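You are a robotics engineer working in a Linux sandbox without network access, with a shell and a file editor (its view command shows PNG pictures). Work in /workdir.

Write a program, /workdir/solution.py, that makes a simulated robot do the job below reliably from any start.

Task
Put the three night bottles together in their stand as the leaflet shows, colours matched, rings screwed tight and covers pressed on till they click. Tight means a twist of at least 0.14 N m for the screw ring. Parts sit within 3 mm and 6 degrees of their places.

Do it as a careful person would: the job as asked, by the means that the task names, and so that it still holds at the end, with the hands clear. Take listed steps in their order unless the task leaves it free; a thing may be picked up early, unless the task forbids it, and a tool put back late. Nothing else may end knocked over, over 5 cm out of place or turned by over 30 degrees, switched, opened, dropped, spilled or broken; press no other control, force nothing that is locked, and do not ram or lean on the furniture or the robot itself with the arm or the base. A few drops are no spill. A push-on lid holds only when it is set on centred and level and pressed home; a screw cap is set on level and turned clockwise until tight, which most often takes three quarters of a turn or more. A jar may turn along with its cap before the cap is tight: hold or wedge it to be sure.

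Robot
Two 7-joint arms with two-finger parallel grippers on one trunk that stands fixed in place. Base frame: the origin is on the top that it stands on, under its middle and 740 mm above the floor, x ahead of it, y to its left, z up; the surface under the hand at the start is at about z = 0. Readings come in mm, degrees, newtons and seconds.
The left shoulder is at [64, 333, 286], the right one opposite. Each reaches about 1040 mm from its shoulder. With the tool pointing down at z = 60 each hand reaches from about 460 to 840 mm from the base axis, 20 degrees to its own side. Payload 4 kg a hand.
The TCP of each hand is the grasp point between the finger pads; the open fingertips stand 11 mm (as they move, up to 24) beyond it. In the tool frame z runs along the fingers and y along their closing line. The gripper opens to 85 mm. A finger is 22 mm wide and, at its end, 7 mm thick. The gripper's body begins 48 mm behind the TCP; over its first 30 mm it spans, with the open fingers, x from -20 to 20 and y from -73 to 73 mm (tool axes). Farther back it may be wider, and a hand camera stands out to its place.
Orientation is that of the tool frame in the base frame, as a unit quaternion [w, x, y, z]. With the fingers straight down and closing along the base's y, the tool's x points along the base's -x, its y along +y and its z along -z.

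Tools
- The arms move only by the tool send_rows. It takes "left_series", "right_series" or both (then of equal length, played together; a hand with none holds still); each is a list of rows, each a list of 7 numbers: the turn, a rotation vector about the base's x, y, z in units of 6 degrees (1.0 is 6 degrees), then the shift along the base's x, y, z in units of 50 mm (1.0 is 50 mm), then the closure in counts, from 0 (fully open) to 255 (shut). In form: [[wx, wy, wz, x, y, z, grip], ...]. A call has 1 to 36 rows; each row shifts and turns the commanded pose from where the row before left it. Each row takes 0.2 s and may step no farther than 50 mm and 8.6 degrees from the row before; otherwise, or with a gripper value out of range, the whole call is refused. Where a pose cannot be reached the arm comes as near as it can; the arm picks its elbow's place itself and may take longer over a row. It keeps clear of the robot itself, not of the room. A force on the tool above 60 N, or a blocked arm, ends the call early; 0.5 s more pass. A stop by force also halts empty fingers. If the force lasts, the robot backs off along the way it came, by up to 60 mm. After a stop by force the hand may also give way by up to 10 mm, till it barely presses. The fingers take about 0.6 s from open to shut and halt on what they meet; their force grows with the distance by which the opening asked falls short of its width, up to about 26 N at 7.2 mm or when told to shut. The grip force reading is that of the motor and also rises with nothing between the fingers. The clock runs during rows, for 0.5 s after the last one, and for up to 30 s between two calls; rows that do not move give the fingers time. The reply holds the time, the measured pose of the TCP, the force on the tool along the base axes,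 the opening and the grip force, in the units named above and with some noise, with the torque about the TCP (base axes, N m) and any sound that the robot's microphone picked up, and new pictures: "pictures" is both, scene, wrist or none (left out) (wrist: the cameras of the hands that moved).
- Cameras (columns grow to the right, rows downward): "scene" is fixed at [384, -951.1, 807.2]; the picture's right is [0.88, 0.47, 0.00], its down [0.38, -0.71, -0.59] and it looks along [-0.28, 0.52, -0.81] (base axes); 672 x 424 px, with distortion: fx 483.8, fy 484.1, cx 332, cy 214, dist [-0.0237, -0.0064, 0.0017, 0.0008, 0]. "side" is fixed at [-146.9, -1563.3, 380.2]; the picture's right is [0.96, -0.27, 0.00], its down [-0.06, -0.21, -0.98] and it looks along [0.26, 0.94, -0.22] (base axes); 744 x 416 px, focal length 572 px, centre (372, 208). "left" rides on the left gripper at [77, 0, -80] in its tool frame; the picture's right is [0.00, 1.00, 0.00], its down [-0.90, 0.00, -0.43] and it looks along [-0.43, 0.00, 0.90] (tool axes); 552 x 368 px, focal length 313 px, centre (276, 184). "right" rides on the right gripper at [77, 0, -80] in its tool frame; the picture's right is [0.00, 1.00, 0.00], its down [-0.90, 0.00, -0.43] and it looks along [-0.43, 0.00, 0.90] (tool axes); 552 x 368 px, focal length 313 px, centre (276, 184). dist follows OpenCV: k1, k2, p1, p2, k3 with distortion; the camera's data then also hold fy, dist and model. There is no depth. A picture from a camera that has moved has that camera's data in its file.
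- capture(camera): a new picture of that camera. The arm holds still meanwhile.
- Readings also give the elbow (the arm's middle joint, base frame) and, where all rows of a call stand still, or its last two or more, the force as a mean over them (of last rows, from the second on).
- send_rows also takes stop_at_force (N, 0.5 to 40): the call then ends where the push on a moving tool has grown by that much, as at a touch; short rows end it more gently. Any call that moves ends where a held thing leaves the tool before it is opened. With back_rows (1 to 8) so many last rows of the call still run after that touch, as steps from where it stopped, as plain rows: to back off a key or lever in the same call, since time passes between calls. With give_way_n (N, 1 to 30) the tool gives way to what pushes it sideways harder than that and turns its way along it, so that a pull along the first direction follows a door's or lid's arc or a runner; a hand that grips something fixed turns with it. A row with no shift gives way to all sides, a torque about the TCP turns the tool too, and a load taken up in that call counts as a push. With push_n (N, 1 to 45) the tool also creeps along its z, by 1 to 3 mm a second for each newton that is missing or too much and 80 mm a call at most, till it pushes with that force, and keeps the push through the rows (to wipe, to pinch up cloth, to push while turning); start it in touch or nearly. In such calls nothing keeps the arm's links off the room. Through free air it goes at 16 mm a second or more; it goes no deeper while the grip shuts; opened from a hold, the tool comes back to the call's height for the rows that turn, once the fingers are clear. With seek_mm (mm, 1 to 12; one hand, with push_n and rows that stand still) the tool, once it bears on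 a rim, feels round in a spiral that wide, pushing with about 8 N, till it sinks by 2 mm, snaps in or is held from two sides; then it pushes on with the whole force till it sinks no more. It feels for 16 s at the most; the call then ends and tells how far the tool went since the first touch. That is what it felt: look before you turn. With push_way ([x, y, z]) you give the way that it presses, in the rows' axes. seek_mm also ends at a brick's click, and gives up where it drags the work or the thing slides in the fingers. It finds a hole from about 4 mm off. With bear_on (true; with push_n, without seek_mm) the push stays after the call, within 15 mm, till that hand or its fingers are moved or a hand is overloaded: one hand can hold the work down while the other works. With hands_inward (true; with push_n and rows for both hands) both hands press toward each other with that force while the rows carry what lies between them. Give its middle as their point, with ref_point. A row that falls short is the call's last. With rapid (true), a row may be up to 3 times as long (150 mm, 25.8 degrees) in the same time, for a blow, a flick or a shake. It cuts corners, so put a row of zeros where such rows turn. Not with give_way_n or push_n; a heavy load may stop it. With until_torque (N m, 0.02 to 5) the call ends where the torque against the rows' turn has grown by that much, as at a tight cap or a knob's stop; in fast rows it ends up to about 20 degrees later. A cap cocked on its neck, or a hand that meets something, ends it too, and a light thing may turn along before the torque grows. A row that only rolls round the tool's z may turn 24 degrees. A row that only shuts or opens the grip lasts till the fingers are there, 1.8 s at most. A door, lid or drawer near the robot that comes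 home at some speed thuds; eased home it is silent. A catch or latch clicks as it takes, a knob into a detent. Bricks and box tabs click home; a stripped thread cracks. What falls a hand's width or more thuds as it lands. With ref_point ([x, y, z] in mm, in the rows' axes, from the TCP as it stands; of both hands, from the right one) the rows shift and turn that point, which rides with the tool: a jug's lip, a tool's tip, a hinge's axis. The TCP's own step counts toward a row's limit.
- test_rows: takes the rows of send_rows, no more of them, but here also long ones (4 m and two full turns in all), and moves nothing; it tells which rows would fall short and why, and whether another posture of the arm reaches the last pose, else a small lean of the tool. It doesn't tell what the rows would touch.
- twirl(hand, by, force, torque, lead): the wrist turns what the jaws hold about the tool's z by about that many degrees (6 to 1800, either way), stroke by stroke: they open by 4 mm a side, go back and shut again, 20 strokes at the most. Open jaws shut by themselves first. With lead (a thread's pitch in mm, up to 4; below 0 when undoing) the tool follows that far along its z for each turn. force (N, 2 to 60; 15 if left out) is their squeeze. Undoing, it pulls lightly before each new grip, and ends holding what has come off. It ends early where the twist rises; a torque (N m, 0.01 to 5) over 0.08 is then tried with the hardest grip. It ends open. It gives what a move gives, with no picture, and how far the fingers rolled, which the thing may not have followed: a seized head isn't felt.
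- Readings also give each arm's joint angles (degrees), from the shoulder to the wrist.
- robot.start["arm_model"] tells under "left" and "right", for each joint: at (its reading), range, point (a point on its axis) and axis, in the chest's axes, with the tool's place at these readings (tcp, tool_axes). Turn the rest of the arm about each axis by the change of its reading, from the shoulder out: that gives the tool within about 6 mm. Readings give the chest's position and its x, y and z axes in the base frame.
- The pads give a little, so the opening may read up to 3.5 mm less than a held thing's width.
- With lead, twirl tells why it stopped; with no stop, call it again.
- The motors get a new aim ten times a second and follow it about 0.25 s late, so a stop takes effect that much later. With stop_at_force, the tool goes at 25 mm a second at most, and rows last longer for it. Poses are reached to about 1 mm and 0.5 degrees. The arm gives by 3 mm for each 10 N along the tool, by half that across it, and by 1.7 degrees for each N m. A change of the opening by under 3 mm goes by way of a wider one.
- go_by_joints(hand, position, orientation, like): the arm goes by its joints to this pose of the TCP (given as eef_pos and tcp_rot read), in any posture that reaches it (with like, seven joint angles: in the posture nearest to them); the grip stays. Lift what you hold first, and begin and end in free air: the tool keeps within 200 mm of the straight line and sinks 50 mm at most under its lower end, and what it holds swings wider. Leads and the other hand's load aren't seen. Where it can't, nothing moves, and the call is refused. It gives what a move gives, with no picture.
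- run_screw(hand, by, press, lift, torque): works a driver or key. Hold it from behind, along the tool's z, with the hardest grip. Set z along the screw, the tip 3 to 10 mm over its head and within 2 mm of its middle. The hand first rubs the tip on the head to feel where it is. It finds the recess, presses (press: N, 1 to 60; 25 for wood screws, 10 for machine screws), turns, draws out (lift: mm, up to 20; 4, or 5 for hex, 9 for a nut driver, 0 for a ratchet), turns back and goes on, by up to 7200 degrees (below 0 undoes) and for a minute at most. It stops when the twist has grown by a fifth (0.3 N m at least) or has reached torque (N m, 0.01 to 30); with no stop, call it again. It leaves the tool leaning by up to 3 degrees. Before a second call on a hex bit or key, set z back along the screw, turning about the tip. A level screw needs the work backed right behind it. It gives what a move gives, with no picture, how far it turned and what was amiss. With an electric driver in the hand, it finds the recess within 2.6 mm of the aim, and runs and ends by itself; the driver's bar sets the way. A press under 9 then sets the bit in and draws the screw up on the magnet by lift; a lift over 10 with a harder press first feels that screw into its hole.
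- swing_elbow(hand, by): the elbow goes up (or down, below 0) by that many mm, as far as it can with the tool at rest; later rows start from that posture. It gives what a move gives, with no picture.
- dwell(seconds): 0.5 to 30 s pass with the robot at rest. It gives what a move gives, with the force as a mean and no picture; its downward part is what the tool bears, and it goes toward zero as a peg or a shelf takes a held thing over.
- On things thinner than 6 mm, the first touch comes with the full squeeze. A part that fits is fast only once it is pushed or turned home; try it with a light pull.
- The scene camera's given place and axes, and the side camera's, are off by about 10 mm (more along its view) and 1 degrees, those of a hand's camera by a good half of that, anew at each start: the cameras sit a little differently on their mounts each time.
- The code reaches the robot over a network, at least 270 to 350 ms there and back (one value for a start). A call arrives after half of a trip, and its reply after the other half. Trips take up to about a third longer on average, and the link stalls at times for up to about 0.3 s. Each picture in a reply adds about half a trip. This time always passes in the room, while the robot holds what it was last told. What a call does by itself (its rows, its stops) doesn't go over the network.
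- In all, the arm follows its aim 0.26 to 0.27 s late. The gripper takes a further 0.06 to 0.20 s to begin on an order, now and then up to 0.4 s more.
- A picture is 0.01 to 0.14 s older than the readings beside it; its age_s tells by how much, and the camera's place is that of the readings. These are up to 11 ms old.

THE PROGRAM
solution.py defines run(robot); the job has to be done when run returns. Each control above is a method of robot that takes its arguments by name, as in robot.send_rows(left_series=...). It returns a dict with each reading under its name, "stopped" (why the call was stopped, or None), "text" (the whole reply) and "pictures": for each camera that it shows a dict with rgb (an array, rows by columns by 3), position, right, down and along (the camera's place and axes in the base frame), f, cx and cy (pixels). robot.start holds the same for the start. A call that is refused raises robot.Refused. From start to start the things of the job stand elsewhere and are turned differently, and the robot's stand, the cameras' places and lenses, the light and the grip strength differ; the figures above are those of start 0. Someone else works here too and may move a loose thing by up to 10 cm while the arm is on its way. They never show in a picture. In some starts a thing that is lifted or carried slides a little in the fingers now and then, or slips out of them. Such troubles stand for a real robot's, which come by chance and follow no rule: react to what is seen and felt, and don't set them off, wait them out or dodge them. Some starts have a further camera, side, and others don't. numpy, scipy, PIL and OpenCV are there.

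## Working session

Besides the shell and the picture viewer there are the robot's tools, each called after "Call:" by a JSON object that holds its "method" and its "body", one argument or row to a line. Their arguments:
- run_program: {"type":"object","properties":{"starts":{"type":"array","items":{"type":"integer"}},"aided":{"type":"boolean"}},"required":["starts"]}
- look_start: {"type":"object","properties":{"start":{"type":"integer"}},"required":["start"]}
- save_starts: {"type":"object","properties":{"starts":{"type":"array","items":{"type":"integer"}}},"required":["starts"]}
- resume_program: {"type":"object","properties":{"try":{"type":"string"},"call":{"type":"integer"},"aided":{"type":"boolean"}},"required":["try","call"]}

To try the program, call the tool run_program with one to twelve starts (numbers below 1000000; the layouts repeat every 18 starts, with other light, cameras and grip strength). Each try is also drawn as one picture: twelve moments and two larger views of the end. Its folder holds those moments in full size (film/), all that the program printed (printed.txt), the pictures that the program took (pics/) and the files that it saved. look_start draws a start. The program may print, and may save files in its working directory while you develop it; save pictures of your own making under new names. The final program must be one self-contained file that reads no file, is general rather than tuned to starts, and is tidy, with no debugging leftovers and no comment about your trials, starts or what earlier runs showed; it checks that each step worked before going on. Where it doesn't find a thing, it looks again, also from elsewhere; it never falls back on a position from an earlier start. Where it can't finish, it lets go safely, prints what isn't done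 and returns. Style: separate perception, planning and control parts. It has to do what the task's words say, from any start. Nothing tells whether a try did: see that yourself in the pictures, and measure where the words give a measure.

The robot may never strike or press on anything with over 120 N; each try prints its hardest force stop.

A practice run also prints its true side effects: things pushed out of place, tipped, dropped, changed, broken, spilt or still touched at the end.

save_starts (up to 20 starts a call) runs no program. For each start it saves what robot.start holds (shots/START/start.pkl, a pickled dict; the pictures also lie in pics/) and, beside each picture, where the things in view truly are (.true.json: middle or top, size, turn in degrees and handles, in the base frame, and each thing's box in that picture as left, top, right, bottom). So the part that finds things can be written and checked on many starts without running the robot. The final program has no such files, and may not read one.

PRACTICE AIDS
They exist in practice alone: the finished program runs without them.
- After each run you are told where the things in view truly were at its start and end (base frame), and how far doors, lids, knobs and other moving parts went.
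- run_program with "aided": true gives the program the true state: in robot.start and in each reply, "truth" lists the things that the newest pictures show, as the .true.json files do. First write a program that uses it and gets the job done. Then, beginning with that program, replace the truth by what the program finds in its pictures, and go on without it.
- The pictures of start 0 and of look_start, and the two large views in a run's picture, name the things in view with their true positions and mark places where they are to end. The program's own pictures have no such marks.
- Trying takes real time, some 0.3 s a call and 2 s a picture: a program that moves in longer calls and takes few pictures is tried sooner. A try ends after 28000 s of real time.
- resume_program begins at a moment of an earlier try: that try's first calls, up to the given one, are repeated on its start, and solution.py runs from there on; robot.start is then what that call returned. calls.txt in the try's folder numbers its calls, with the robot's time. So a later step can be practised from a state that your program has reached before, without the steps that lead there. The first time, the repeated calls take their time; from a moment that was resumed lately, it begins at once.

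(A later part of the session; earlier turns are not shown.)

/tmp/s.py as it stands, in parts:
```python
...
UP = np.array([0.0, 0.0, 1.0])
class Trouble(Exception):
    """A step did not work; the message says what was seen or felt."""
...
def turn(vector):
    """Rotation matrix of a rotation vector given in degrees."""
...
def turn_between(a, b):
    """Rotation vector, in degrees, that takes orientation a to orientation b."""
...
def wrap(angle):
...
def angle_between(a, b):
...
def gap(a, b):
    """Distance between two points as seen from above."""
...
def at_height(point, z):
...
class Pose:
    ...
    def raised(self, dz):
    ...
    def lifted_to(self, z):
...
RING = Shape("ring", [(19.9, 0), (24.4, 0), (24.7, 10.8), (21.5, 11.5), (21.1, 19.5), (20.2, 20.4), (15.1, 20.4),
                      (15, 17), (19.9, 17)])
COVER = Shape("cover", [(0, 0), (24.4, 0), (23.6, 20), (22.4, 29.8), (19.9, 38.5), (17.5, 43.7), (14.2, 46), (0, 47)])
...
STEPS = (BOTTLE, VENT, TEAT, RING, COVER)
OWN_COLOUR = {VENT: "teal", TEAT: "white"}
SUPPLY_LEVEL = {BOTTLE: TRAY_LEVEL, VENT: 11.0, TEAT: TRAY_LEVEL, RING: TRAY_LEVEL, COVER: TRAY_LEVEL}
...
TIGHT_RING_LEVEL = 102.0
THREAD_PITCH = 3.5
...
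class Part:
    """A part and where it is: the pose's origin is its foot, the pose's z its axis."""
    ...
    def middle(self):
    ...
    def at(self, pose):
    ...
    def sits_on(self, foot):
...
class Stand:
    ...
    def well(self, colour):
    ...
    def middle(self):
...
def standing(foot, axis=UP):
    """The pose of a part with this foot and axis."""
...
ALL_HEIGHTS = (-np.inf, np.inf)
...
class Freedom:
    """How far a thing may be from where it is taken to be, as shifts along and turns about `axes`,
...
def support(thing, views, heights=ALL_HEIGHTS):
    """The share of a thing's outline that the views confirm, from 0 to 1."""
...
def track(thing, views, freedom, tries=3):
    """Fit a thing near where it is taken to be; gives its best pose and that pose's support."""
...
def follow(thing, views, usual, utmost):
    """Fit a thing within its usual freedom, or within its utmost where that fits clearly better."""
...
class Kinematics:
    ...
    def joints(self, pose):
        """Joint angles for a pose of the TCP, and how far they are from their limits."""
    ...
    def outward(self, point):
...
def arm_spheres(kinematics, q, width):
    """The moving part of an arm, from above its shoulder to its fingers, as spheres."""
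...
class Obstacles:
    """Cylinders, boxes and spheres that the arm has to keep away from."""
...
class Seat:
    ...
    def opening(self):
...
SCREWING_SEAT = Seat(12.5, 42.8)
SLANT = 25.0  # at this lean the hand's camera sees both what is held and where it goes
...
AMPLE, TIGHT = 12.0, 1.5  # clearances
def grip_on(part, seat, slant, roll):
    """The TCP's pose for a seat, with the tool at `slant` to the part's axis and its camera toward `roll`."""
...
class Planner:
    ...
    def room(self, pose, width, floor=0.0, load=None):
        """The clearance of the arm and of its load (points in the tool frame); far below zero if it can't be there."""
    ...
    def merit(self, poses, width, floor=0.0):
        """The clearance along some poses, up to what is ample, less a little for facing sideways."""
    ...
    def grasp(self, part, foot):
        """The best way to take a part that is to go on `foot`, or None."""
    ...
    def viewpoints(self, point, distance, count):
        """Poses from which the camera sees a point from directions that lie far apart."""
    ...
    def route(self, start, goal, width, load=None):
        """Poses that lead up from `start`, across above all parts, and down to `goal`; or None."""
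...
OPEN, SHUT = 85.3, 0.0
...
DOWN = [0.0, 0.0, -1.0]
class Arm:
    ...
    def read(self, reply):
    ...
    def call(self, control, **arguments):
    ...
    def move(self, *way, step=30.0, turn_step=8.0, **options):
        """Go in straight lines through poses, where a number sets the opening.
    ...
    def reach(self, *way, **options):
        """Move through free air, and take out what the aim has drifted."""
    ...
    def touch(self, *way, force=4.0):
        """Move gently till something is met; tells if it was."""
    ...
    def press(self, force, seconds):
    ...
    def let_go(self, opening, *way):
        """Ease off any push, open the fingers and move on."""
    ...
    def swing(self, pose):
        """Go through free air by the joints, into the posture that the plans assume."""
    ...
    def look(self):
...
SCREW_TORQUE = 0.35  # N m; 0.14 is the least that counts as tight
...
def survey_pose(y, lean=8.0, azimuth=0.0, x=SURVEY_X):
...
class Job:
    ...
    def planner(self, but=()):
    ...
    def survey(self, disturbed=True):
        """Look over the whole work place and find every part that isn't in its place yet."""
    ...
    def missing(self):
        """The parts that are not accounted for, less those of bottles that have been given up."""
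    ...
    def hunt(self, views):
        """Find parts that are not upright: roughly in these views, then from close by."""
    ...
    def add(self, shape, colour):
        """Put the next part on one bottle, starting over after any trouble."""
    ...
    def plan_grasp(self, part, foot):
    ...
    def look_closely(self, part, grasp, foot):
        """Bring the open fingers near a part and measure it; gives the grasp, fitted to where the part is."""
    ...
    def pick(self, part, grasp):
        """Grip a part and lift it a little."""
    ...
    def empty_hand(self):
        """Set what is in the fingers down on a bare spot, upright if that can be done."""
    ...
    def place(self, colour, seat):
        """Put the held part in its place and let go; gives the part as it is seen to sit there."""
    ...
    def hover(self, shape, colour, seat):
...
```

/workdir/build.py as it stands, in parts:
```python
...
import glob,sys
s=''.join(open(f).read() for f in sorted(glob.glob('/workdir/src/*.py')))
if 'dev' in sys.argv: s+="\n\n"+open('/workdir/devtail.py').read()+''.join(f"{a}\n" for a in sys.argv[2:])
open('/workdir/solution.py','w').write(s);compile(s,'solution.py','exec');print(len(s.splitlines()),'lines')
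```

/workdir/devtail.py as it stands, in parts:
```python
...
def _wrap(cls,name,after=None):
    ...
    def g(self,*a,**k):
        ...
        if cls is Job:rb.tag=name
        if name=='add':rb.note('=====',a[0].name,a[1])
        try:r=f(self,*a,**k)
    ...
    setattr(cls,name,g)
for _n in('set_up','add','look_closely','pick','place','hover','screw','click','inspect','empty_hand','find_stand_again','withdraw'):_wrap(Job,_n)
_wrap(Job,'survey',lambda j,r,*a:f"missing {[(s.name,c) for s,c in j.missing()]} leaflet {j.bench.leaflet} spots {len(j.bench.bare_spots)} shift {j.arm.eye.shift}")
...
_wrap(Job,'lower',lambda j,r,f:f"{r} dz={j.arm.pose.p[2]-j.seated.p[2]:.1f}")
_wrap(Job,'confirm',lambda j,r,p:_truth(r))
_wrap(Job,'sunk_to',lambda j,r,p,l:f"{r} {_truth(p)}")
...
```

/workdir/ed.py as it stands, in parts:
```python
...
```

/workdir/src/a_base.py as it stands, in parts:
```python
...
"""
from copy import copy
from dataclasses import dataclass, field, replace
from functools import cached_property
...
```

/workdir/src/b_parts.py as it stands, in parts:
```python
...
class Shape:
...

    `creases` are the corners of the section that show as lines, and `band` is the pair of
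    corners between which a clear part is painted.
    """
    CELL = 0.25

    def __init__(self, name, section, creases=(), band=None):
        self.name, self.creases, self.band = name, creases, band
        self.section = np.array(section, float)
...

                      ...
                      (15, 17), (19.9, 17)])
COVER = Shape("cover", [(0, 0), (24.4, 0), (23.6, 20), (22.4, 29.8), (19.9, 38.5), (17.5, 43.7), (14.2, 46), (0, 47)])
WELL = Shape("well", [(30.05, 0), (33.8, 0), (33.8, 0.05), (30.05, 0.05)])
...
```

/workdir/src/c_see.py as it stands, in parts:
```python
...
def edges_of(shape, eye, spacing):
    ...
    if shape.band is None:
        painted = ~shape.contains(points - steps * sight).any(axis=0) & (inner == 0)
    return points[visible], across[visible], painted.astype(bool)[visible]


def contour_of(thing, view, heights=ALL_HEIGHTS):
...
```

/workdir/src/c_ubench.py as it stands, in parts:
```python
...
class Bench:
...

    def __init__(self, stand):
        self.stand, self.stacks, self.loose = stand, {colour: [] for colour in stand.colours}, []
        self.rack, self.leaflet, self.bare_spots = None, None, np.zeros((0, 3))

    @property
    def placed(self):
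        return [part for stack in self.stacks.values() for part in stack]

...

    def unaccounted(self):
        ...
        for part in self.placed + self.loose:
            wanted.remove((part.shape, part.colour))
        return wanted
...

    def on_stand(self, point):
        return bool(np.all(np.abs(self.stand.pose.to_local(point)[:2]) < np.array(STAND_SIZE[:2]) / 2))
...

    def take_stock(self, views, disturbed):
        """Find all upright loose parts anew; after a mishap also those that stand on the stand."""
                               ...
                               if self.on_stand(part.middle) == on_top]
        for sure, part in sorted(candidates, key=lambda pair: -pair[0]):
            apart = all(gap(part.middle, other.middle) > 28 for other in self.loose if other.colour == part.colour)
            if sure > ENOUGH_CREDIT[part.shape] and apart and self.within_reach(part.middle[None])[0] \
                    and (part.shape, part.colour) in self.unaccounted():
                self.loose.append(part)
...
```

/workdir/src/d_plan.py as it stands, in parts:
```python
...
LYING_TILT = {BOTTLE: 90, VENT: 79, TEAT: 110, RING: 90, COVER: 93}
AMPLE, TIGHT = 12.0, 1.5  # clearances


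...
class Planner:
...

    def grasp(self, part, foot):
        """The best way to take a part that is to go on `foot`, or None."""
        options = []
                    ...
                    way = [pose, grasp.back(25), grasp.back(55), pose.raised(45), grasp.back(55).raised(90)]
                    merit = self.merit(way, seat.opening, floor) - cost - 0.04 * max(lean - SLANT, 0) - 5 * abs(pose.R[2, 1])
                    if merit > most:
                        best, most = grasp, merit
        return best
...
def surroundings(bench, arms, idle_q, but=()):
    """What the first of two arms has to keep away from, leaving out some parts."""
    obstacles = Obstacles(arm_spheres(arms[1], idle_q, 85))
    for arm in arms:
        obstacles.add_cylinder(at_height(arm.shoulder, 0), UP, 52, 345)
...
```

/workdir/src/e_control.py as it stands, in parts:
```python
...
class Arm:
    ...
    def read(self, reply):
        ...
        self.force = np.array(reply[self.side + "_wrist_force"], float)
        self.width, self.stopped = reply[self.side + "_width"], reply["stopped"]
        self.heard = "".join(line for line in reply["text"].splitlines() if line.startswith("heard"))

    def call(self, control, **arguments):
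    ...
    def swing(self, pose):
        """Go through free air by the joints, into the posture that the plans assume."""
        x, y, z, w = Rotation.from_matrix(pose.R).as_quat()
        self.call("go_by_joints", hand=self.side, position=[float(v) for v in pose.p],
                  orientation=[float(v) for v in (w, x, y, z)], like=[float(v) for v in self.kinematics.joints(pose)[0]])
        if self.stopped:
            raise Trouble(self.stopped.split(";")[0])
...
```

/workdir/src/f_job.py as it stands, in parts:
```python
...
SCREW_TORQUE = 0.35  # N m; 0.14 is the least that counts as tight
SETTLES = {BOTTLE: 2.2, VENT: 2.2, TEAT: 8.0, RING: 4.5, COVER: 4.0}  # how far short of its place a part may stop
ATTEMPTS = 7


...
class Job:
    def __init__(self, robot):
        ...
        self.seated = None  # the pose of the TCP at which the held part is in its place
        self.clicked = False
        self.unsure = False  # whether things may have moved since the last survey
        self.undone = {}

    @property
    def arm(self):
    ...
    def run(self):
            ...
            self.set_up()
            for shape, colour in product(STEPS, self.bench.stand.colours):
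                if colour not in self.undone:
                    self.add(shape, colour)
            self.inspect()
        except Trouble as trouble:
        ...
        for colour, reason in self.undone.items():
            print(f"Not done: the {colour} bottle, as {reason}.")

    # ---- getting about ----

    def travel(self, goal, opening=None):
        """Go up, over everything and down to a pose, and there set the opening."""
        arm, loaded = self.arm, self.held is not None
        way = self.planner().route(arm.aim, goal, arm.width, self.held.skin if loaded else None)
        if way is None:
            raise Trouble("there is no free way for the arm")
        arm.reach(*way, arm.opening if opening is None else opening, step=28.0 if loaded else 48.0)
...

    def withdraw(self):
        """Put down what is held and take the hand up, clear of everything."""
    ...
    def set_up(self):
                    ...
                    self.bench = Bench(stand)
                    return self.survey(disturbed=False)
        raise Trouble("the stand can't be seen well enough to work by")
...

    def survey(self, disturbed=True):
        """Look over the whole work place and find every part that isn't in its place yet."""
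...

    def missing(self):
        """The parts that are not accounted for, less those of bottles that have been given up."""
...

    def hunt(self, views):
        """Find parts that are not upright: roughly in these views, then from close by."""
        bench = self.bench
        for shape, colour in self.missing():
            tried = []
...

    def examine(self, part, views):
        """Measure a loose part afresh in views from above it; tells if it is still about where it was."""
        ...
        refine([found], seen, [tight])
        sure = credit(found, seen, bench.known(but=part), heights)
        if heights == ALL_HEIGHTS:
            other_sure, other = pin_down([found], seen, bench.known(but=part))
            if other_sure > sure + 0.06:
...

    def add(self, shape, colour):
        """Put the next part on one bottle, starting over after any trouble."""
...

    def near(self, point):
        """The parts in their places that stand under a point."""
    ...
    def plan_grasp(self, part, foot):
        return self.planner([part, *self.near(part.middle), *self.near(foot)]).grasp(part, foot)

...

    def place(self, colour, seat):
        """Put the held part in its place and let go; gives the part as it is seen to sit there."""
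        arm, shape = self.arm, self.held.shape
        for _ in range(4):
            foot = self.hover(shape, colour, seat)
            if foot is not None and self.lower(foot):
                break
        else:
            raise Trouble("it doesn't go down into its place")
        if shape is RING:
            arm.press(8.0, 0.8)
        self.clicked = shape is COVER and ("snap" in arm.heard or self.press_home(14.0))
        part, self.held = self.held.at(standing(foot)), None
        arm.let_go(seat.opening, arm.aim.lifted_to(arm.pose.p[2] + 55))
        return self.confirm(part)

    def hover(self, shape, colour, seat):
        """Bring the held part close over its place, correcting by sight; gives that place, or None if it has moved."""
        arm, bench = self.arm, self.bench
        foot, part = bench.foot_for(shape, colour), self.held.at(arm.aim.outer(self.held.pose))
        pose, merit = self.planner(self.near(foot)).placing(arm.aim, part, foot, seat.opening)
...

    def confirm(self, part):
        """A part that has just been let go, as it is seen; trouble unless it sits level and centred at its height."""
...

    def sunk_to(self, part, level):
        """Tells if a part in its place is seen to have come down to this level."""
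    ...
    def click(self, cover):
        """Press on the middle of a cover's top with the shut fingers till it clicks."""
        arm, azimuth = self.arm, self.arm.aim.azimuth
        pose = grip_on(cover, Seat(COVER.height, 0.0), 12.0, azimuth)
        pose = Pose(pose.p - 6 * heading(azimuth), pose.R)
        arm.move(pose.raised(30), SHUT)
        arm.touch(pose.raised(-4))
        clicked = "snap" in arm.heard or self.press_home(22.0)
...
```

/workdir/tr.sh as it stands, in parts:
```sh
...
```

```bash
cd /workdir && ./tr.sh 020_start11 "^441 " 8 16; cat > t_cov.py <<'E'
from dv import *
ims=[]
for run,n in(('020_start11',441),('020_start11',306),('020_start1',591)):
    E,S=cal2(run);L=log(run)
    while L[n]['name']!='capture':n-=1
    v=view_of(run,n,E);p=nearest_part(v,'cover');print(n,L[n]['tag'],p.colour,p.t['tilt'],support(p,[v]))
    ims+=[overlay(v,[],None,3)[0:0]] and []
    a=overlay(v,[p],150,3,text=f'{run} {n}');ims.append(a)
cv2.imwrite('view/a.png',np.hstack(ims))
E
python3 t_cov.py
```

```text
   # measure_goal [ 194.6 -341.1  114. ]
437 [1044s] hover send sf4.0 p=[193.1, -342.2, 168.7] F=[0.5, -0.2, -0.2] w=48.3  
438 pic measure_held
   # follow sup=0.49 d=[-0.1 -0.1 -0. ] turn=0.4
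   # measure_held [ 3.6 -1.5  5.6] err=[ 0.3  0.8 -0. ] tilt=0.5/1
   # measure_goal [ 194.4 -341.3  114. ]
439 [1047s] lower send sf4.0 p=[192.6, -342.8, 155.0] F=[-0.6, 0.3, -0.6] w=48.3  
440 [1049s] lower send sf4.0 p=[192.7, -342.6, 149.1] F=[0.6, -0.4, -0.7] w=48.3 STOP 4 (right hand): force
441 pic measure_held
   # follow sup=0.41 d=[  1.2   0.1 -14. ] turn=3.6
   # measure_held [11.7 -1.4 17.4] err=[  2.8   1.3 -13.8] tilt=3.4/1
   # lower True dz=5.1
442 [1052s] place send {'push_n': 14.0} p=[193.1, -342.6, 143.2] F=[0.5, 0.2, 13.5] w=48.3  heard: snap
443 [1054s] place send  p=[193.9, -342.5, 199.4] F=[-0.2, -0.2, -0.4] w=60.6  
444 pic confirm
   # follow sup=0.39 d=[ 0.2  0.3 -0. ] turn=0.0
   # confirm err=[-0.4  0.9  0.5] tilt=0.0/0
   # ===== cover purple
   # plan_grasp direct=True low=9 az=-54 lean=25 slant=25
445 [1059s] look_closely send  p=[227.8, -554.2, 182.3] F=[-0.5, -0.4, 0.5] w=60.6  
446 pic look_closely
447 [1061s] look_closely send  p=[227.3, -553.8, 90.9] F=[0.5, -0.1, 0.1] w=60.6  
448 pic look_closely
   # pin_down 0.75 (array([ 227.5, -553.7,   27.6]), 0)
   # examine True purple cover err=[ 0.5  1.3 -0.4] tilt=0.0/0
441 measure_held red 1 0.06981646224770426
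306 confirm yellow 0 0.16800926375909794
591 confirm yellow 0 0.15419692887414072
```

View /workdir/view/a.png

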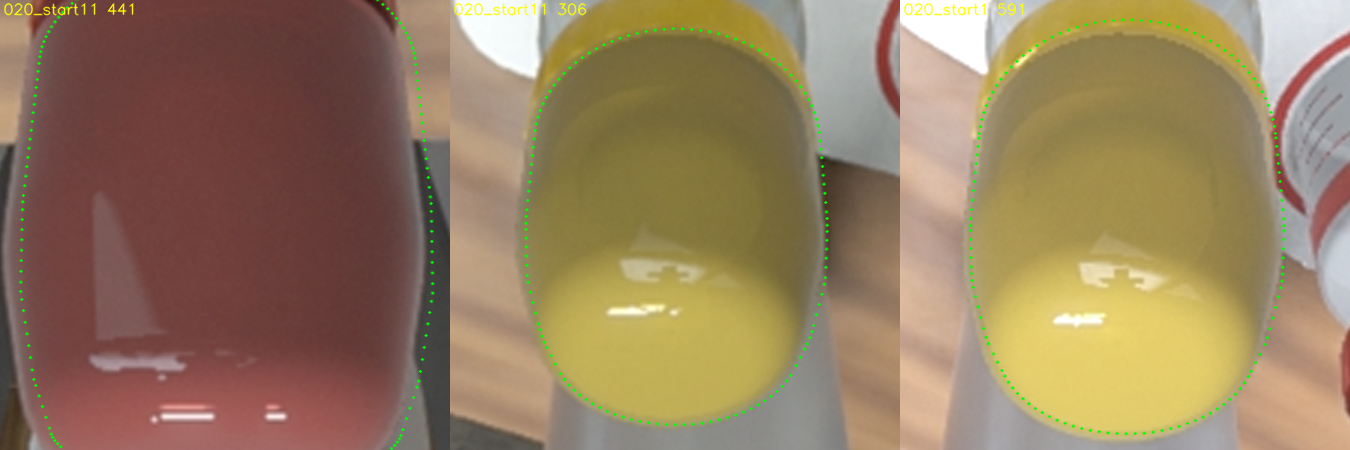

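```bash
cd /workdir && cat > t_cov.py <<'E'
from dv import *
import dv
base=contour_of
def variant(mode):
    def f(thing,view,heights=ALL_HEIGHTS):
        c=base(thing,view,heights)
        if getattr(thing,'shape',None) is COVER:
            if mode=='plain':c.signs[:]=0
            if mode=='half':c.signs[::2]=0
            if mode=='3of4':c.signs[np.arange(len(c))%4>0]=0
        return c
    dv.contour_of=f
R={}
for run in ['020_start%d'%s for s in(0,1,2,5,7,8,11,13)]:
    E,S=cal2(run);L=log(run);tr=open(f'runs/{run}/trace.txt').read().split('\n');cur=''
    for i,l in enumerate(tr):
        if '=====' in l:cur=l[11:].split()
        if ' pic ' in l and cur and cur[0]=='cover' and l.split()[2] in('measure_held','confirm'):
            n=int(l.split()[0]);v=view_of(run,n,E);p=nearest_part(v,'cover');p.colour=cur[1];kind=l.split()[2]
            if p.t['tilt']>1.5:continue
            for mode in('col','plain','half','3of4'):
                variant(mode)
                if kind=='confirm':a,b=Freedom((2,2,.5)),Freedom((7,7,7),(12,12,0))
                else:a,b=Freedom((1,1.5,1),(.5,1,.5),v.tool.R),Freedom((9,1.5,9),(1,14,1),v.tool.R)
                near,far=track(p,[v],a,1),track(p,[v],b,4)
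                R.setdefault((kind,mode),[]).append([near[1],far[1]-near[1],np.linalg.norm(far[0].p-near[0].p),angle_between(far[0].R[:,2],UP),*v.tool.R.T@(near[0].p-p.pose.p),int(run[9:])])
for k,a in R.items():
    a=np.array(a);bad=(a[:,2]>3)|(a[:,3]>5);e=a[:,4:7].copy()
    for r in set(a[:,7]):e[a[:,7]==r]-=e[a[:,7]==r].mean(0)
    print(k,len(a),'near sup min/med %.2f %.2f'%(a[:,0].min(),np.median(a[:,0])),'far wrong',bad.sum(),'gain of wrong',np.sort(a[bad,1])[::-1][:5],'err mean',a[:,4:7].mean(0),'sd',e.std(0))
E
time python3 t_cov.py
```

```text
('measure_held', 'col') 71 near sup min/med 0.34 0.60 far wrong 2 gain of wrong [ 0.05  0.04] err mean [ 0.5   0.2  -0.51] sd [ 0.37  0.38  0.34]
('measure_held', 'plain') 71 near sup min/med 0.68 0.80 far wrong 1 gain of wrong [-0.04] err mean [ 0.63  0.18 -0.67] sd [ 0.36  0.39  0.34]
('measure_held', 'half') 71 near sup min/med 0.44 0.63 far wrong 0 gain of wrong [] err mean [ 0.56  0.17 -0.57] sd [ 0.38  0.37  0.32]
('measure_held', '3of4') 71 near sup min/med 0.55 0.70 far wrong 0 gain of wrong [] err mean [ 0.59  0.2  -0.61] sd [ 0.37  0.39  0.34]
('confirm', 'col') 22 near sup min/med 0.38 0.45 far wrong 22 gain of wrong [ 0.06  0.06  0.05  0.05  0.04] err mean [ 0.12  0.07 -0.3 ] sd [ 0.53  0.49  0.36]
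('confirm', 'plain') 22 near sup min/med 0.58 0.66 far wrong 9 gain of wrong [ 0.14  0.13  0.13  0.1   0.08] err mean [-0.54 -0.03  0.34] sd [ 0.61  0.54  0.61]
('confirm', 'half') 22 near sup min/med 0.41 0.48 far wrong 18 gain of wrong [ 0.03  0.03  0.02  0.02  0.02] err mean [ 0.1   0.03 -0.4 ] sd [ 0.53  0.48  0.4 ]
('confirm', '3of4') 22 near sup min/med 0.50 0.55 far wrong 7 gain of wrong [ 0.05  0.05  0.05  0.04  0.01] err mean [-0.2   0.07 -0.04] sd [ 0.6   0.49  0.55]
real	1m20.469s
user	2m27.258s
sys	0m2.707s
```

```bash
cd /workdir && python3 - <<'E'
from ed import *
ed('a_','from copy import copy\n','from collections import Counter\nfrom copy import copy\n')
ed('b_','''    `creases` are the corners of the section that show as lines, and `band` is the pair of
    corners between which a clear part is painted.
''','''    `creases` are the corners of the section that show as lines, `band` is the pair of corners
    between which a clear part is painted, and a `frosted` part's colour fades toward its outline.
''','''creases=(), band=None):
        self.name, self.creases, self.band = name, creases, band''','''creases=(), band=None, frosted=False):
        self.name, self.creases, self.band, self.frosted = name, creases, band, frosted''',
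'(14.2, 46), (0, 47)])','(14.2, 46), (0, 47)],\n              frosted=True)')
ed('c_see','''(inner == 0)
''','''(inner == 0)
    if shape.frosted:
        painted &= np.arange(len(points)) % 4 < 2
''')
ed('e_','''        self.width, self.stopped = reply[self.side + "_width"], reply["stopped"]
        self.heard = "".join(line for line in reply["text"].splitlines() if line.startswith("heard"))
''','''        self.width, lines = reply[self.side + "_width"], reply["text"].splitlines()
        self.stopped = reply["stopped"] or "".join(line for line in lines if "out of reach" in line)
        self.heard = "".join(line for line in lines if line.startswith("heard"))
''','''        """Go through free air by the joints, into the posture that the plans assume."""
        x, y, z, w = Rotation.from_matrix(pose.R).as_quat()
        self.call("go_by_joints", hand=self.side, position=[float(v) for v in pose.p],
                  orientation=[float(v) for v in (w, x, y, z)], like=[float(v) for v in self.kinematics.joints(pose)[0]])
''','''        """Go through free air by the joints, into the posture that the plans assume; failing that, straight."""
        x, y, z, w = Rotation.from_matrix(pose.R).as_quat().tolist()
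        try:
            self.call("go_by_joints", hand=self.side, position=pose.p.tolist(), orientation=[w, x, y, z],
                      like=self.kinematics.joints(pose)[0].tolist())
        except Trouble:
            self.reach(pose)
''')
ed('d_','''    def grasp(self, part, foot):
        """The best way to take a part that is to go on `foot`, or None."""''','''    def grasp(self, part, foot, failed=()):
        """The best way to take a part that is to go on `foot`, or None; poses that have failed come last."""''',
'''                    merit = self.merit(way, seat.opening, floor) - cost - 0.04 * max(lean - SLANT, 0) - 5 * abs(pose.R[2, 1])
''','''                    merit = self.merit(way, seat.opening, floor) - cost - 0.04 * max(lean - SLANT, 0)
                    merit -= 5 * abs(pose.R[2, 1]) + 10 * sum(pose.resembles(other) for other in failed)
''','''    obstacles = Obstacles(arm_spheres(arms[1], idle_q, 85))
''','''    idle = np.vstack([arm_spheres(arms[1], idle_q, 85), [*arms[1].shoulder, 52]])
    obstacles = Obstacles(idle + [0, 0, 0, BETWEEN_ARMS])
''','AMPLE, TIGHT = 12.0, 1.5  # clearances\n','AMPLE, TIGHT, BETWEEN_ARMS = 12.0, 1.5, 45.0  # clearances\n')
ed('a_','''    @property
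    def azimuth(self):''','''    def resembles(self, other):
        return np.linalg.norm(self.p - other.p) < 20 and np.linalg.norm(turn_between(self.R, other.R)) < 25

    @property
    def azimuth(self):''')
ed('c_ub','''    def on_stand(self, point):''','''    def next_part(self, colour):
        """The part that a bottle needs next, in its place."""
        shape = STEPS[len(self.stacks[colour])]
        return Part(shape, OWN_COLOUR.get(shape, colour), standing(self.foot_for(shape, colour)))

    def on_stand(self, point):''')
between('c_ub','    def take_stock','        for sure, part in sorted','''    def sighting(self, part, views):
        """A part as views from several sides show it near its place, well or badly set; None if it isn't there."""
        heights = self.heights(part)
        pose, sure = max((follow(part, views[i:] + views[:i], Freedom((2, 2, 1), heights=heights),
                                 Freedom((10, 10, 12), (22, 22, 0), heights=heights)) for i in range(len(views))),
                         key=lambda result: result[1])
        return part.at(pose) if sure > 0.45 else None

    def take_stock(self, views):
        """Find anew all loose parts that stand upright beside the stand."""
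        self.loose, candidates = [], []
        for shape, colour in dict.fromkeys(self.unaccounted()):
            level = SUPPLY_LEVEL[shape]
            heights = self.heights(Part(shape, colour, standing(level * UP)))
            candidates += [(sure, part) for sure, part in upright_parts(shape, colour, views, level, self.known(), heights)
                           if not self.on_stand(part.middle)]
''')
E
grep -n "take_stock" src/*.py t_*.py | cut -c1-140; cat t_find.py | head -30
```

```text
src/c_ubench.py:87:    def take_stock(self, views):
src/f_job.py:123:        bench.take_stock(views, disturbed)
src/f_job.py:129:            bench.take_stock(views + more, disturbed)
t_prof.py:5:cProfile.run('B.take_stock(V,False)','/tmp/p');pstats.Stats('/tmp/p').sort_stats('cumtime').print_stats(16)
from dv import *
import sys
for run in (FULL+SHORT)[int(sys.argv[1])::2]:
    E,S=cal(run,True);V=[view_of(run,n,E) for _,n in find(run,'survey')]
    T={}
    for v in V:
        for p in truth_parts(v):T[tuple(p.t['centre'])]=p
    t0=time.time();out=''
    for shape,cols,level,h in((BOTTLE,COLOURS,4,ALL_HEIGHTS),(VENT,['teal'],11,(85,999)),(TEAT,['white'],4,ALL_HEIGHTS),(RING,COLOURS,4,ALL_HEIGHTS),(COVER,COLOURS,4,ALL_HEIGHTS)):
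        good=[];bad=[0];err=[0]
        for c in cols:
            for sure,p in upright_parts(shape,c,V,level,S.pieces(),h):
                d=min([np.linalg.norm(q.pose.p-p.pose.p) for q in T.values() if q.shape is shape])
                (good if d<6 else bad).append(sure)
                if d<6:err.append(d)
        out+=f' | {shape.name} {len(good)} {min(good,default=0):.2f}>{max(bad):.2f} e{max(err):.1f}'
    print('   ',out,round(time.time()-t0,1))
```

```bash
cd /workdir && python3 - <<'E'
from ed import *
ed('f_','TEAT: 8.0, RING: 4.5, COVER: 4.0}','TEAT: 8.0, RING: 2.2, COVER: 7.2}','ATTEMPTS = 7\n','SETBACKS = 10  # after so many a bottle is given up\n',
'''        self.undone = {}

''','''        self.setbacks, self.failed_grips, self.undone = Counter(), [], {}

''','''            for shape, colour in product(STEPS, self.bench.stand.colours):
                if colour not in self.undone:
                    self.add(shape, colour)
''','''            while (colour := self.next_bottle()) is not None:
                self.add(colour)
''','''            print(f"Not done: the {colour} bottle, as {reason}.")
''','''            print(f"Not done: the {colour} bottle, as {reason}.")

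    def unfinished(self):
        return [colour for colour, stack in self.bench.stacks.items()
                if len(stack) < len(STEPS) and colour not in self.undone]

    def next_bottle(self):
        """The colour of the bottle that is least far along; None when nothing is left to do."""
        return min(self.unfinished(), key=lambda colour: len(self.bench.stacks[colour]), default=None)
''','return self.survey(disturbed=False)','return self.survey()')
between('f_','    def travel(','    def withdraw','''    def way_to(self, goal):
        return self.planner().route(self.arm.aim, goal, self.arm.width, self.held and self.held.skin)

    def travel(self, goal, opening=None):
        """Go up, over everything and down to a pose, and there set the opening."""
        arm, way = self.arm, self.way_to(goal)
        if way is None:
            raise Trouble("there is no free way for the arm")
        arm.reach(*way, arm.opening if opening is None else opening, step=28.0 if self.held else 48.0)
        if not self.held and np.abs(arm.q - arm.kinematics.joints(goal)[0]).max() > 50 and goal.p[2] > 250:
            arm.swing(goal)

    def look_from(self, poses):
        """Views from those of the poses that the hand can get to."""
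        views = []
        for pose in poses:
            if self.planner().room(pose, self.arm.width) > 10 and self.way_to(pose):
                self.travel(pose)
                views.append(self.arm.look())
        return views

''')
between('f_','    def survey(','    def missing','''    def survey(self, suspect=None):
        """Look over the whole work place and find every part that isn't in its place yet.

        After a setback, `suspect` is the colour of the bottle that was being worked on.
        """
        bench, self.unsure = self.bench, False
        y = bench.stand.middle[1] + 35 * ((self.setbacks[suspect] + 1) % 3 - 1) * (self.setbacks[suspect] > 1)
        plan = [(-300, -12), (-300, 8), (0, 8), (0, -12), (300, -12), (300, 8)]
        if self.arm.pose.p[1] > y:
            plan.reverse()
        views = self.look_from([survey_pose(y + offset, lean) for offset, lean in plan])
        if suspect is None:
            bench.leaflet = leaflet_edge(views, bench.stand.middle[0] + 60)
        else:
            bench.find_stand(views)
        bench.take_stock(views)
        self.hunt(views, suspect)
        if self.missing():
            views += self.look_from([survey_pose(y + offset, lean, azimuth, x) for offset, lean, azimuth, x in (
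                (-420, 15, -80, 130), (-450, 8, -40, 260), (-150, 20, -45, 260), (-150, -25, 0, 330),
                (150, -25, 0, 330), (150, 20, 45, 260), (450, 8, 40, 260), (380, 15, 70, 180))])
            bench.take_stock(views)
            self.hunt(views, suspect)

''')
between('f_','    def hunt(','        for shape, colour in self.missing():','''    def hunt(self, views, suspect):
        """Find parts that are on a bottle or not upright: roughly in these views, then from close by."""
        bench = self.bench
        for colour in sorted(self.unfinished(), key=lambda colour: colour != suspect):
            if colour == suspect or bench.next_part(colour).kind in self.missing():
                self.review(colour)
''')
ed('f_','''    def examine(self, part, views):''','''    def review(self, colour):
        """Look at a bottle from several sides: its next part may have got onto it, or its last one be awry."""
        bench, stack, coming = self.bench, self.bench.stacks[colour], self.bench.next_part(colour)
        views = self.look_from(self.planner().viewpoints(at_height(coming.middle, 110), 230, 3))
        if len(views) < 2:
            return
        seen = bench.sighting(coming, views) if coming.kind in bench.unaccounted() else None
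        if seen is None and stack and stack[-1].shape is not RING:
            seen = bench.sighting(stack[-1], views)
            if seen is not None and seen.sits_on(stack[-1].pose.p):
                return
            stack.pop()
        if seen is not None:
            bench.loose.append(seen)

    def examine(self, part, views):''',
'''        sure = credit(found, seen, bench.known(but=part), heights)
        if heights == ALL_HEIGHTS:
''','''        on_stand = bench.on_stand(part.middle)
        sure = support(found, seen, heights) if on_stand else credit(found, seen, bench.known(but=part), heights)
        if heights == ALL_HEIGHTS and not on_stand:
''')
between('f_','    def add(','    def near(','''    def add(self, colour):
        """Make one try at the next part of a bottle, after clearing up what went wrong before."""
        try:
            if self.unsure or self.held is not None:
                self.empty_hand()
                self.survey(colour)
            if self.fit(colour):
                return self.fasten(colour)
            reason = "it isn't the right way up in its place"
        except Trouble as trouble:
            reason, self.unsure = str(trouble), True
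        shape = self.bench.next_part(colour).shape
        print(f"Setback with the {shape.name} for the {colour} well: {reason}.")
        self.setbacks[colour] += 1
        if self.setbacks[colour] == SETBACKS:
            self.undone[colour] = f"its {shape.name} could not be fitted: {reason}"

    def fit(self, colour):
        """Take a bottle's next part to its place; tells if it sits there, as it may first have to be turned over."""
        bench, wanted, self.clicked = self.bench, self.bench.next_part(colour), False
        if not bench.settle(colour):
            part, grasp = self.choose(wanted)
            try:
                grasp = self.look_closely(part, grasp, wanted.pose.p)
                self.pick(part, grasp)
            except Trouble:
                self.failed_grips.append(grasp.pose)
                raise
            if not grasp.direct:
                return False
            self.place(colour, grasp.seat)
            return bench.settle(colour)
        return True

    def choose(self, wanted):
        """The loose part to take next and the way to take it; one that is out of order comes first."""
        parts = [part for part in self.bench.loose if part.kind == wanted.kind]
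        parts.sort(key=lambda part: (part.tilt < 3 and not self.bench.on_stand(part.middle),
                                     gap(part.middle, self.arm.kinematics.shoulder)))
        for part in parts:
            grasp = self.plan_grasp(part, wanted.pose.p)
            if grasp is not None:
                return part, grasp
        raise Trouble("the fingers can't get at it" if parts else "it is nowhere to be seen")

''')
ed('f_','*self.near(foot)]).grasp(part, foot)','*self.near(foot)]).grasp(part, foot, self.failed_grips)',
'''        """Put the held part in its place and let go; gives the part as it is seen to sit there."""''','''        """Put the held part in its place, let go, and see how it sits."""''',
'''        if shape is RING:
            arm.press(8.0, 0.8)
''','','''        return self.confirm(part)
''','''        self.confirm(part, colour)
''')
between('f_','    def confirm(','    def sunk_to','''    def confirm(self, part, colour):
        """Note how a part sits that has just been let go: at a glance if it sits right, else from several sides."""
        bench, heights = self.bench, self.bench.heights(part)
        usual, utmost = Freedom((2, 2, 0.5), heights=heights), Freedom((7, 7, 7), (12, 12, 0), heights=heights)
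        pose, sure = follow(part, [self.arm.look()], usual, usual if self.clicked else utmost)
        if sure > 0.3 and part.at(pose).sits_on(part.pose.p):
            return bench.loose.append(part.at(pose))
        self.review(colour)
        if not any(other.kind == part.kind and gap(other.middle, part.middle) < 30 for other in bench.loose):
            raise Trouble("it doesn't show in its place")

    # ---- fastening ----

    def fasten(self, colour):
        """Screw a bottle's ring tight, or press its cover on, if that is the part that it got last."""
        part = self.bench.stacks[colour][-1]
        for _ in range(3):
            try:
                if part.shape is RING:
                    self.screw(part)
                if part.shape is COVER and not self.clicked:
                    self.click(part)
                return
            except Trouble as trouble:
                reason = trouble
                self.arm.let_go(60.0, self.arm.pose.raised(55))
        self.undone[colour] = f"its {part.shape.name} is not fast: {reason}"

    def screw(self, ring):
        """Turn a ring stroke by stroke till it is tight. The push wedges the bottle in its well."""
        arm, seat = self.arm, SCREWING_SEAT
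        run = self.planner([ring, *self.near(ring.middle)]).stroke(ring)
        if len(run) < 6:
            raise Trouble("there is no room to turn it")
        azimuths, turned = np.linspace(run[0], run[-1], int((run[0] - run[-1]) / 7.5) + 2), 0.0
        self.travel(grip_on(ring, seat, SLANT, run[0]).raised(55), seat.opening)
        while turned < 900:
            way = [grip_on(ring, seat, SLANT, azimuth) for azimuth in azimuths]
            arm.reach(way[0], step=12.0)
            arm.move(SHUT)
            if abs(arm.width - seat.width) > 8:
                raise Trouble(f"the fingers closed to {arm.width:.0f} mm on it")
            tight = arm.move(*way[1:], push_n=30.0, push_way=DOWN, until_torque=SCREW_TORQUE)
            stroke = max(wrap(run[0] - arm.pose.azimuth), 0.0)
            turned += max(stroke, 60.0 * tight)
            level = max(ring.pose.p[2] - THREAD_PITCH * stroke / 360, TIGHT_RING_LEVEL)
            ring.pose = standing(at_height(ring.pose.p, level))
            back = [grip_on(ring, seat, SLANT, azimuth).raised(2) for azimuth in azimuths[::-1]
                    if wrap(azimuth - arm.pose.azimuth) > -2]
            if tight:
                arm.let_go(seat.opening, back[0].raised(55))
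                if self.sunk_to(ring, TIGHT_RING_LEVEL):
                    return
                arm.move(*[pose.raised(55) for pose in back])
            else:
                arm.let_go(seat.opening, *back)
        raise Trouble("it doesn't come tight")

''')
ed('f_','''        arm.move(pose.raised(30), SHUT)
''','''        self.travel(pose.raised(30), SHUT)
''')
ed('b_','''    @property
    def axis(self):''','''    @property
    def kind(self):
        return self.shape, self.colour

    @property
    def axis(self):''')
ed('c_ub','wanted.remove((part.shape, part.colour))','wanted.remove(part.kind)','(part.shape, part.colour) in self.unaccounted():','part.kind in self.unaccounted():',
'''    def on_stand(self, point):''','''    def settle(self, colour):
        """Count a bottle's next part as placed, if one has been seen to sit on it; tells if so."""
        wanted = self.next_part(colour)
        for part in self.loose:
            if part.kind == wanted.kind and part.sits_on(wanted.pose.p):
                self.loose.remove(part)
                self.stacks[colour].append(part.at(standing(at_height(part.pose.p, wanted.pose.p[2]))))
                return True
        return False

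    def on_stand(self, point):''')
E
python3 build.py && python3 t_plan.py 7 0 3 12
```

```text
1815 lines
7 b25/12/330/240 b25/12/172/240 b25/12/172/240 v25/5/172/240 v25/5/197/260 v25/5/197/260 t25/9/197/180 t25/9/200/200 t25/9/340/200 r25/11/200/200s108 r25/11/200/200s108 r25/11/200/200s108 c25/12/200/200 c15/12/201/220 c25/12/200/220 11
0 b25/12/330/240 b25/12/172/240 b25/12/172/240 v25/5/172/240 v25/5/197/260 v25/5/197/260 t25/9/197/180 t25/9/200/200 t25/9/200/200 r25/11/200/200s108 r25/11/200/200s108 r25/11/200/200s108 c15/12/200/220 c25/12/220/220 c25/12/201/220 10
3 b25/12/330/240 b25/12/172/240 b25/12/172/240 v25/5/172/240 v25/5/197/260 v25/5/197/260 t25/9/197/180 t25/9/200/200 t25/9/200/200 r25/11/200/200s108 r25/11/200/200s108 r25/11/200/200s108 c25/12/200/200 c25/12/201/220 c25/12/201/220 8
12 b25/12/330/240 b25/12/172/240 b25/12/172/240 v25/5/172/240 v25/5/197/260 v25/5/197/260 t25/9/197/180 t25/9/200/200 t25/9/200/200 r25/11/200/200s108 r25/11/200/200s108 r25/11/200/200s108 c25/12/200/200 c25/12/201/220 c25/12/201/220 7
```

```bash
cd /workdir && python3 - <<'E'
from ed import *
ed('c_ub','''        self.rack, self.leaflet, self.bare_spots''','''        self.fast = set()  # the rings that are tight and the covers that have clicked
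        self.rack, self.leaflet, self.bare_spots''',
'''    def settle(self, colour):''','''    def lacks(self, colour):
        """Tells if a part like the one that a bottle needs next is unaccounted for."""
        return len(self.stacks[colour]) < len(STEPS) and self.next_part(colour).kind in self.unaccounted()

    def progress(self, colour):
        """How many steps of a bottle are done."""
        return sum(part.shape not in (RING, COVER) or part in self.fast for part in self.stacks[colour])

    def settle(self, colour):''')
ed('f_','''        return [colour for colour, stack in self.bench.stacks.items()
                if len(stack) < len(STEPS) and colour not in self.undone]

    def next_bottle(self):
        """The colour of the bottle that is least far along; None when nothing is left to do."""
        return min(self.unfinished(), key=lambda colour: len(self.bench.stacks[colour]), default=None)
''','''        """The colours of the bottles that still need work, the one least far along first."""
        colours = sorted(self.bench.stand.colours, key=self.bench.progress)
        return [colour for colour in colours if self.bench.progress(colour) < len(STEPS) and colour not in self.undone]
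''','''            while (colour := self.next_bottle()) is not None:
                self.add(colour)
''','''            while self.unfinished():
                self.advance(self.unfinished()[0])
''','bench.next_part(colour).kind in self.missing():','bench.lacks(colour):',
'''        bench, stack, coming = self.bench, self.bench.stacks[colour], self.bench.next_part(colour)
        views = self.look_from(self.planner().viewpoints(at_height(coming.middle, 110), 230, 3))
''','''        bench, stack = self.bench, self.bench.stacks[colour]
        views = self.look_from(self.planner().viewpoints(at_height(bench.stand.well(colour), 110), 230, 3))
''','''bench.sighting(coming, views) if coming.kind in bench.unaccounted() else None
        if seen is None and stack and stack[-1].shape is not RING:''','''bench.sighting(bench.next_part(colour), views) if bench.lacks(colour) else None
        if seen is None and stack and stack[-1] not in bench.fast:''',
'''        self.clicked = False
''','')
between('f_','    def add(','    def choose(','''    def advance(self, colour):
        """Make one try at the next step of a bottle, after clearing up what went wrong before."""
        bench, stack = self.bench, self.bench.stacks[colour]
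        try:
            if self.unsure or self.held:
                self.empty_hand()
                self.survey(colour)
            if bench.progress(colour) < len(stack):
                return self.fasten(stack[-1])
            if bench.settle(colour) or self.fit(colour):
                return
            reason = "it has to be taken up afresh"
        except Trouble as trouble:
            reason, self.unsure = str(trouble), True
        shape = STEPS[bench.progress(colour)]
        print(f"Setback with the {shape.name} for the {colour} well: {reason}.")
        self.setbacks[colour] += 1
        if self.setbacks[colour] == SETBACKS:
            self.undone[colour] = f"its {shape.name} could not be fitted: {reason}"

    def fit(self, colour):
        """Take a bottle's next part to its place; tells if it sits there, as it may first have to be turned over."""
        bench, wanted = self.bench, self.bench.next_part(colour)
        part, grasp = self.choose(wanted)
        try:
            grasp = self.look_closely(part, grasp, wanted.pose.p)
            self.pick(part, grasp)
        except Trouble:
            self.failed_grips.append(grasp.pose)
            raise
        return grasp.direct and self.place(colour, grasp.seat)

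''')
between('f_','    def place(','    def hover(','''    def place(self, colour, seat):
        """Put the held part in its place and let go; tells if it is seen to sit right."""
        arm, bench, shape = self.arm, self.bench, self.held.shape
        for _ in range(4):
            foot = self.hover(shape, colour, seat)
            if foot is not None and self.lower(foot):
                break
        else:
            raise Trouble("it doesn't go down into its place")
        clicked = shape is COVER and ("snap" in arm.heard or self.press_home(14.0))
        part, self.held = self.held.at(standing(foot)), None
        arm.let_go(seat.opening, arm.aim.lifted_to(arm.pose.p[2] + 55))
        self.confirm(part, colour, clicked)
        if not bench.settle(colour):
            return False
        if clicked:
            bench.fast.add(bench.stacks[colour][-1])
        return True

''')
ed('f_','def confirm(self, part, colour):','def confirm(self, part, colour, clicked):','usual if self.clicked else utmost','usual if clicked else utmost')
between('f_','    def fasten(','    def screw(','''    def fasten(self, part):
        """Screw a ring tight or press a cover on."""
        try:
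            self.screw(part) if part.shape is RING else self.click(part)
        except Trouble:
            self.arm.let_go(60.0, self.arm.pose.raised(55))
            raise
        self.bench.fast.add(part)

''')
ed('f_','''        try:
            self.screw(part) if part.shape is RING else self.click(part)
''','''        try:
            {RING: self.screw, COVER: self.click}[part.shape](part)
''','arm, azimuth = self.arm, self.arm.aim.azimuth','arm, azimuth = self.arm, self.arm.kinematics.outward(cover.middle)')
s=open('devtail.py').read()
s=s.replace("if name=='add':rb.note('=====',a[0].name,a[1])","if name=='advance':rb.note('=====',STEPS[self.bench.progress(a[0])].name,a[0])").replace("'set_up','add',","'set_up','advance',")
s=s.replace("_wrap(Job,'confirm',lambda j,r,p:_truth(r))","_wrap(Job,'confirm',lambda j,r,p,*a:[_truth(q) for q in j.bench.loose if gap(q.middle,p.middle)<30])\n_wrap(Job,'review',lambda j,r,c:(len(j.bench.stacks[c]),[f'{q} {q.pose.p} {q.tilt:.0f} '+_truth(q) for q in j.bench.loose if j.bench.on_stand(q.middle)]))")
open('devtail.py','w').write(s)
E
cat > inject.py <<'E'
import os
_S=int(os.getcwd().split('start')[-1]) if 'start' in os.getcwd() else -1
def _drop(j,what):
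    a=j.arm;_R[0].note('INJECT drop',what,j.held,a.pose.p);a.move(a.width+14,a.width+14);a.move(SHUT);raise Trouble('the held thing left the tool')
_travel=Job.travel;_lower=Job.lower;_confirm=Job.confirm
def _due(j,kind):
    if j.held is None:return None
    for i,f in enumerate(PLAN):
        if f[0]==kind and f[1]==j.held.shape.name and f[2]==sum(p.shape is j.held.shape for p in j.bench.placed):return PLAN.pop(i)
def travel(j,goal,opening=None):
    f=_R[0].tag=='hover' and _due(j,'carry')
    if f:
        way=[j.arm.aim]+j.way_to(goal);d=np.cumsum([0]+[np.linalg.norm(a.p-b.p) for a,b in zip(way,way[1:])]);t=f[3]*d[-1];i=int(np.searchsorted(d,t));u=(t-d[i-1])/(d[i]-d[i-1])
        j.arm.move(*way[1:i],Pose(way[i-1].p*(1-u)+way[i].p*u,turn(u*turn_between(way[i-1].R,way[i].R))@way[i-1].R),step=28.);_drop(j,f)
    _travel(j,goal,opening)
def lower(j,foot):
    f=_due(j,'hover')
    if f:j.arm.move(Pose(j.arm.aim.p+[f[3],0,0],j.arm.aim.R));_drop(j,f)
    f=_due(j,'askew')
    if f:
        _R[0].note('INJECT',f);j.seated=Pose(j.seated.p+[0,f[3],0],j.seated.R);j.arm.touch(j.seated.raised(20),j.seated.raised(-2.5));return True
    return _lower(j,foot)
def confirm(j,part,colour,clicked):
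    _confirm(j,part,colour,clicked)
    if PROBE and sum(p.shape is part.shape for p in j.bench.placed)==1:
        _R[0].tag='probe';_R[0].note('PROBE',part.shape.name,colour);j.look_from(j.planner().viewpoints(at_height(part.middle,110),230,3))
Job.travel,Job.lower,Job.confirm=travel,lower,confirm
PLAN,PROBE=[],False
E
cat runs/020_start7/printed.txt | head -5; python3 - <<'E'
import os;print(os.listdir('/workdir/runs/020_start7'))
E
```

```text
Trouble with the teat for the purple well: stopped in row 5 (left hand): the arm was blocked (arm near the other arm).
Trouble with the teat for the purple well: the fingers closed to 0 mm.
Trouble with the teat for the purple well: the fingers closed to 0 mm.
Trouble with the teat for the purple well: the fingers closed to 0 mm.
Trouble with the teat for the purple well: the fingers closed to 0 mm.
['film', 'calls.txt', 'solution.py', 'trace.txt', 'printed.txt', 'pics', 'log.pkl', 'film.png']
```

```bash
cd /workdir && cat >> inject.py <<'E'
_run=run
def run(robot):
    global PLAN,PROBE,_S
    import pickle,glob
    for f in glob.glob('/workdir/shots/*/start.pkl'):
        if np.allclose(pickle.load(open(f,'rb'))['pictures']['scene']['position'],robot.start['pictures']['scene']['position']):_S=int(f.split('/')[-2])
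    PLAN=list(PLANS.get(_S,[]));PROBE=_S in PROBES;print('plan',_S,PLAN);_run(robot)
E
sed -i '1,2d' inject.py && sed -i '1i _S=-1' inject.py
python3 build.py dev "$(cat inject.py)" "PROBES=(7,11,3,10)" "PLANS={1:[('askew','ring',0,2.5),('carry','bottle',2,.5)],11:[('hover','cover',1,2),('hover','ring',2,2)],3:[('carry','vent',1,.5),('hover','teat',2,1)],4:[('carry','teat',0,.5),('carry','cover',1,.5)],6:[('carry','ring',1,.5),('hover','bottle',1,2),('askew','teat',1,4)],9:[('carry','bottle',0,.3),('hover','vent',1,3)],10:[('askew','cover',1,4),('carry','ring',2,.2)]}"; ls shots
```

```text
1912 lines
0
1
10
11
12
13
14
15
16
17
2
3
4
5
6
7
8
9
```

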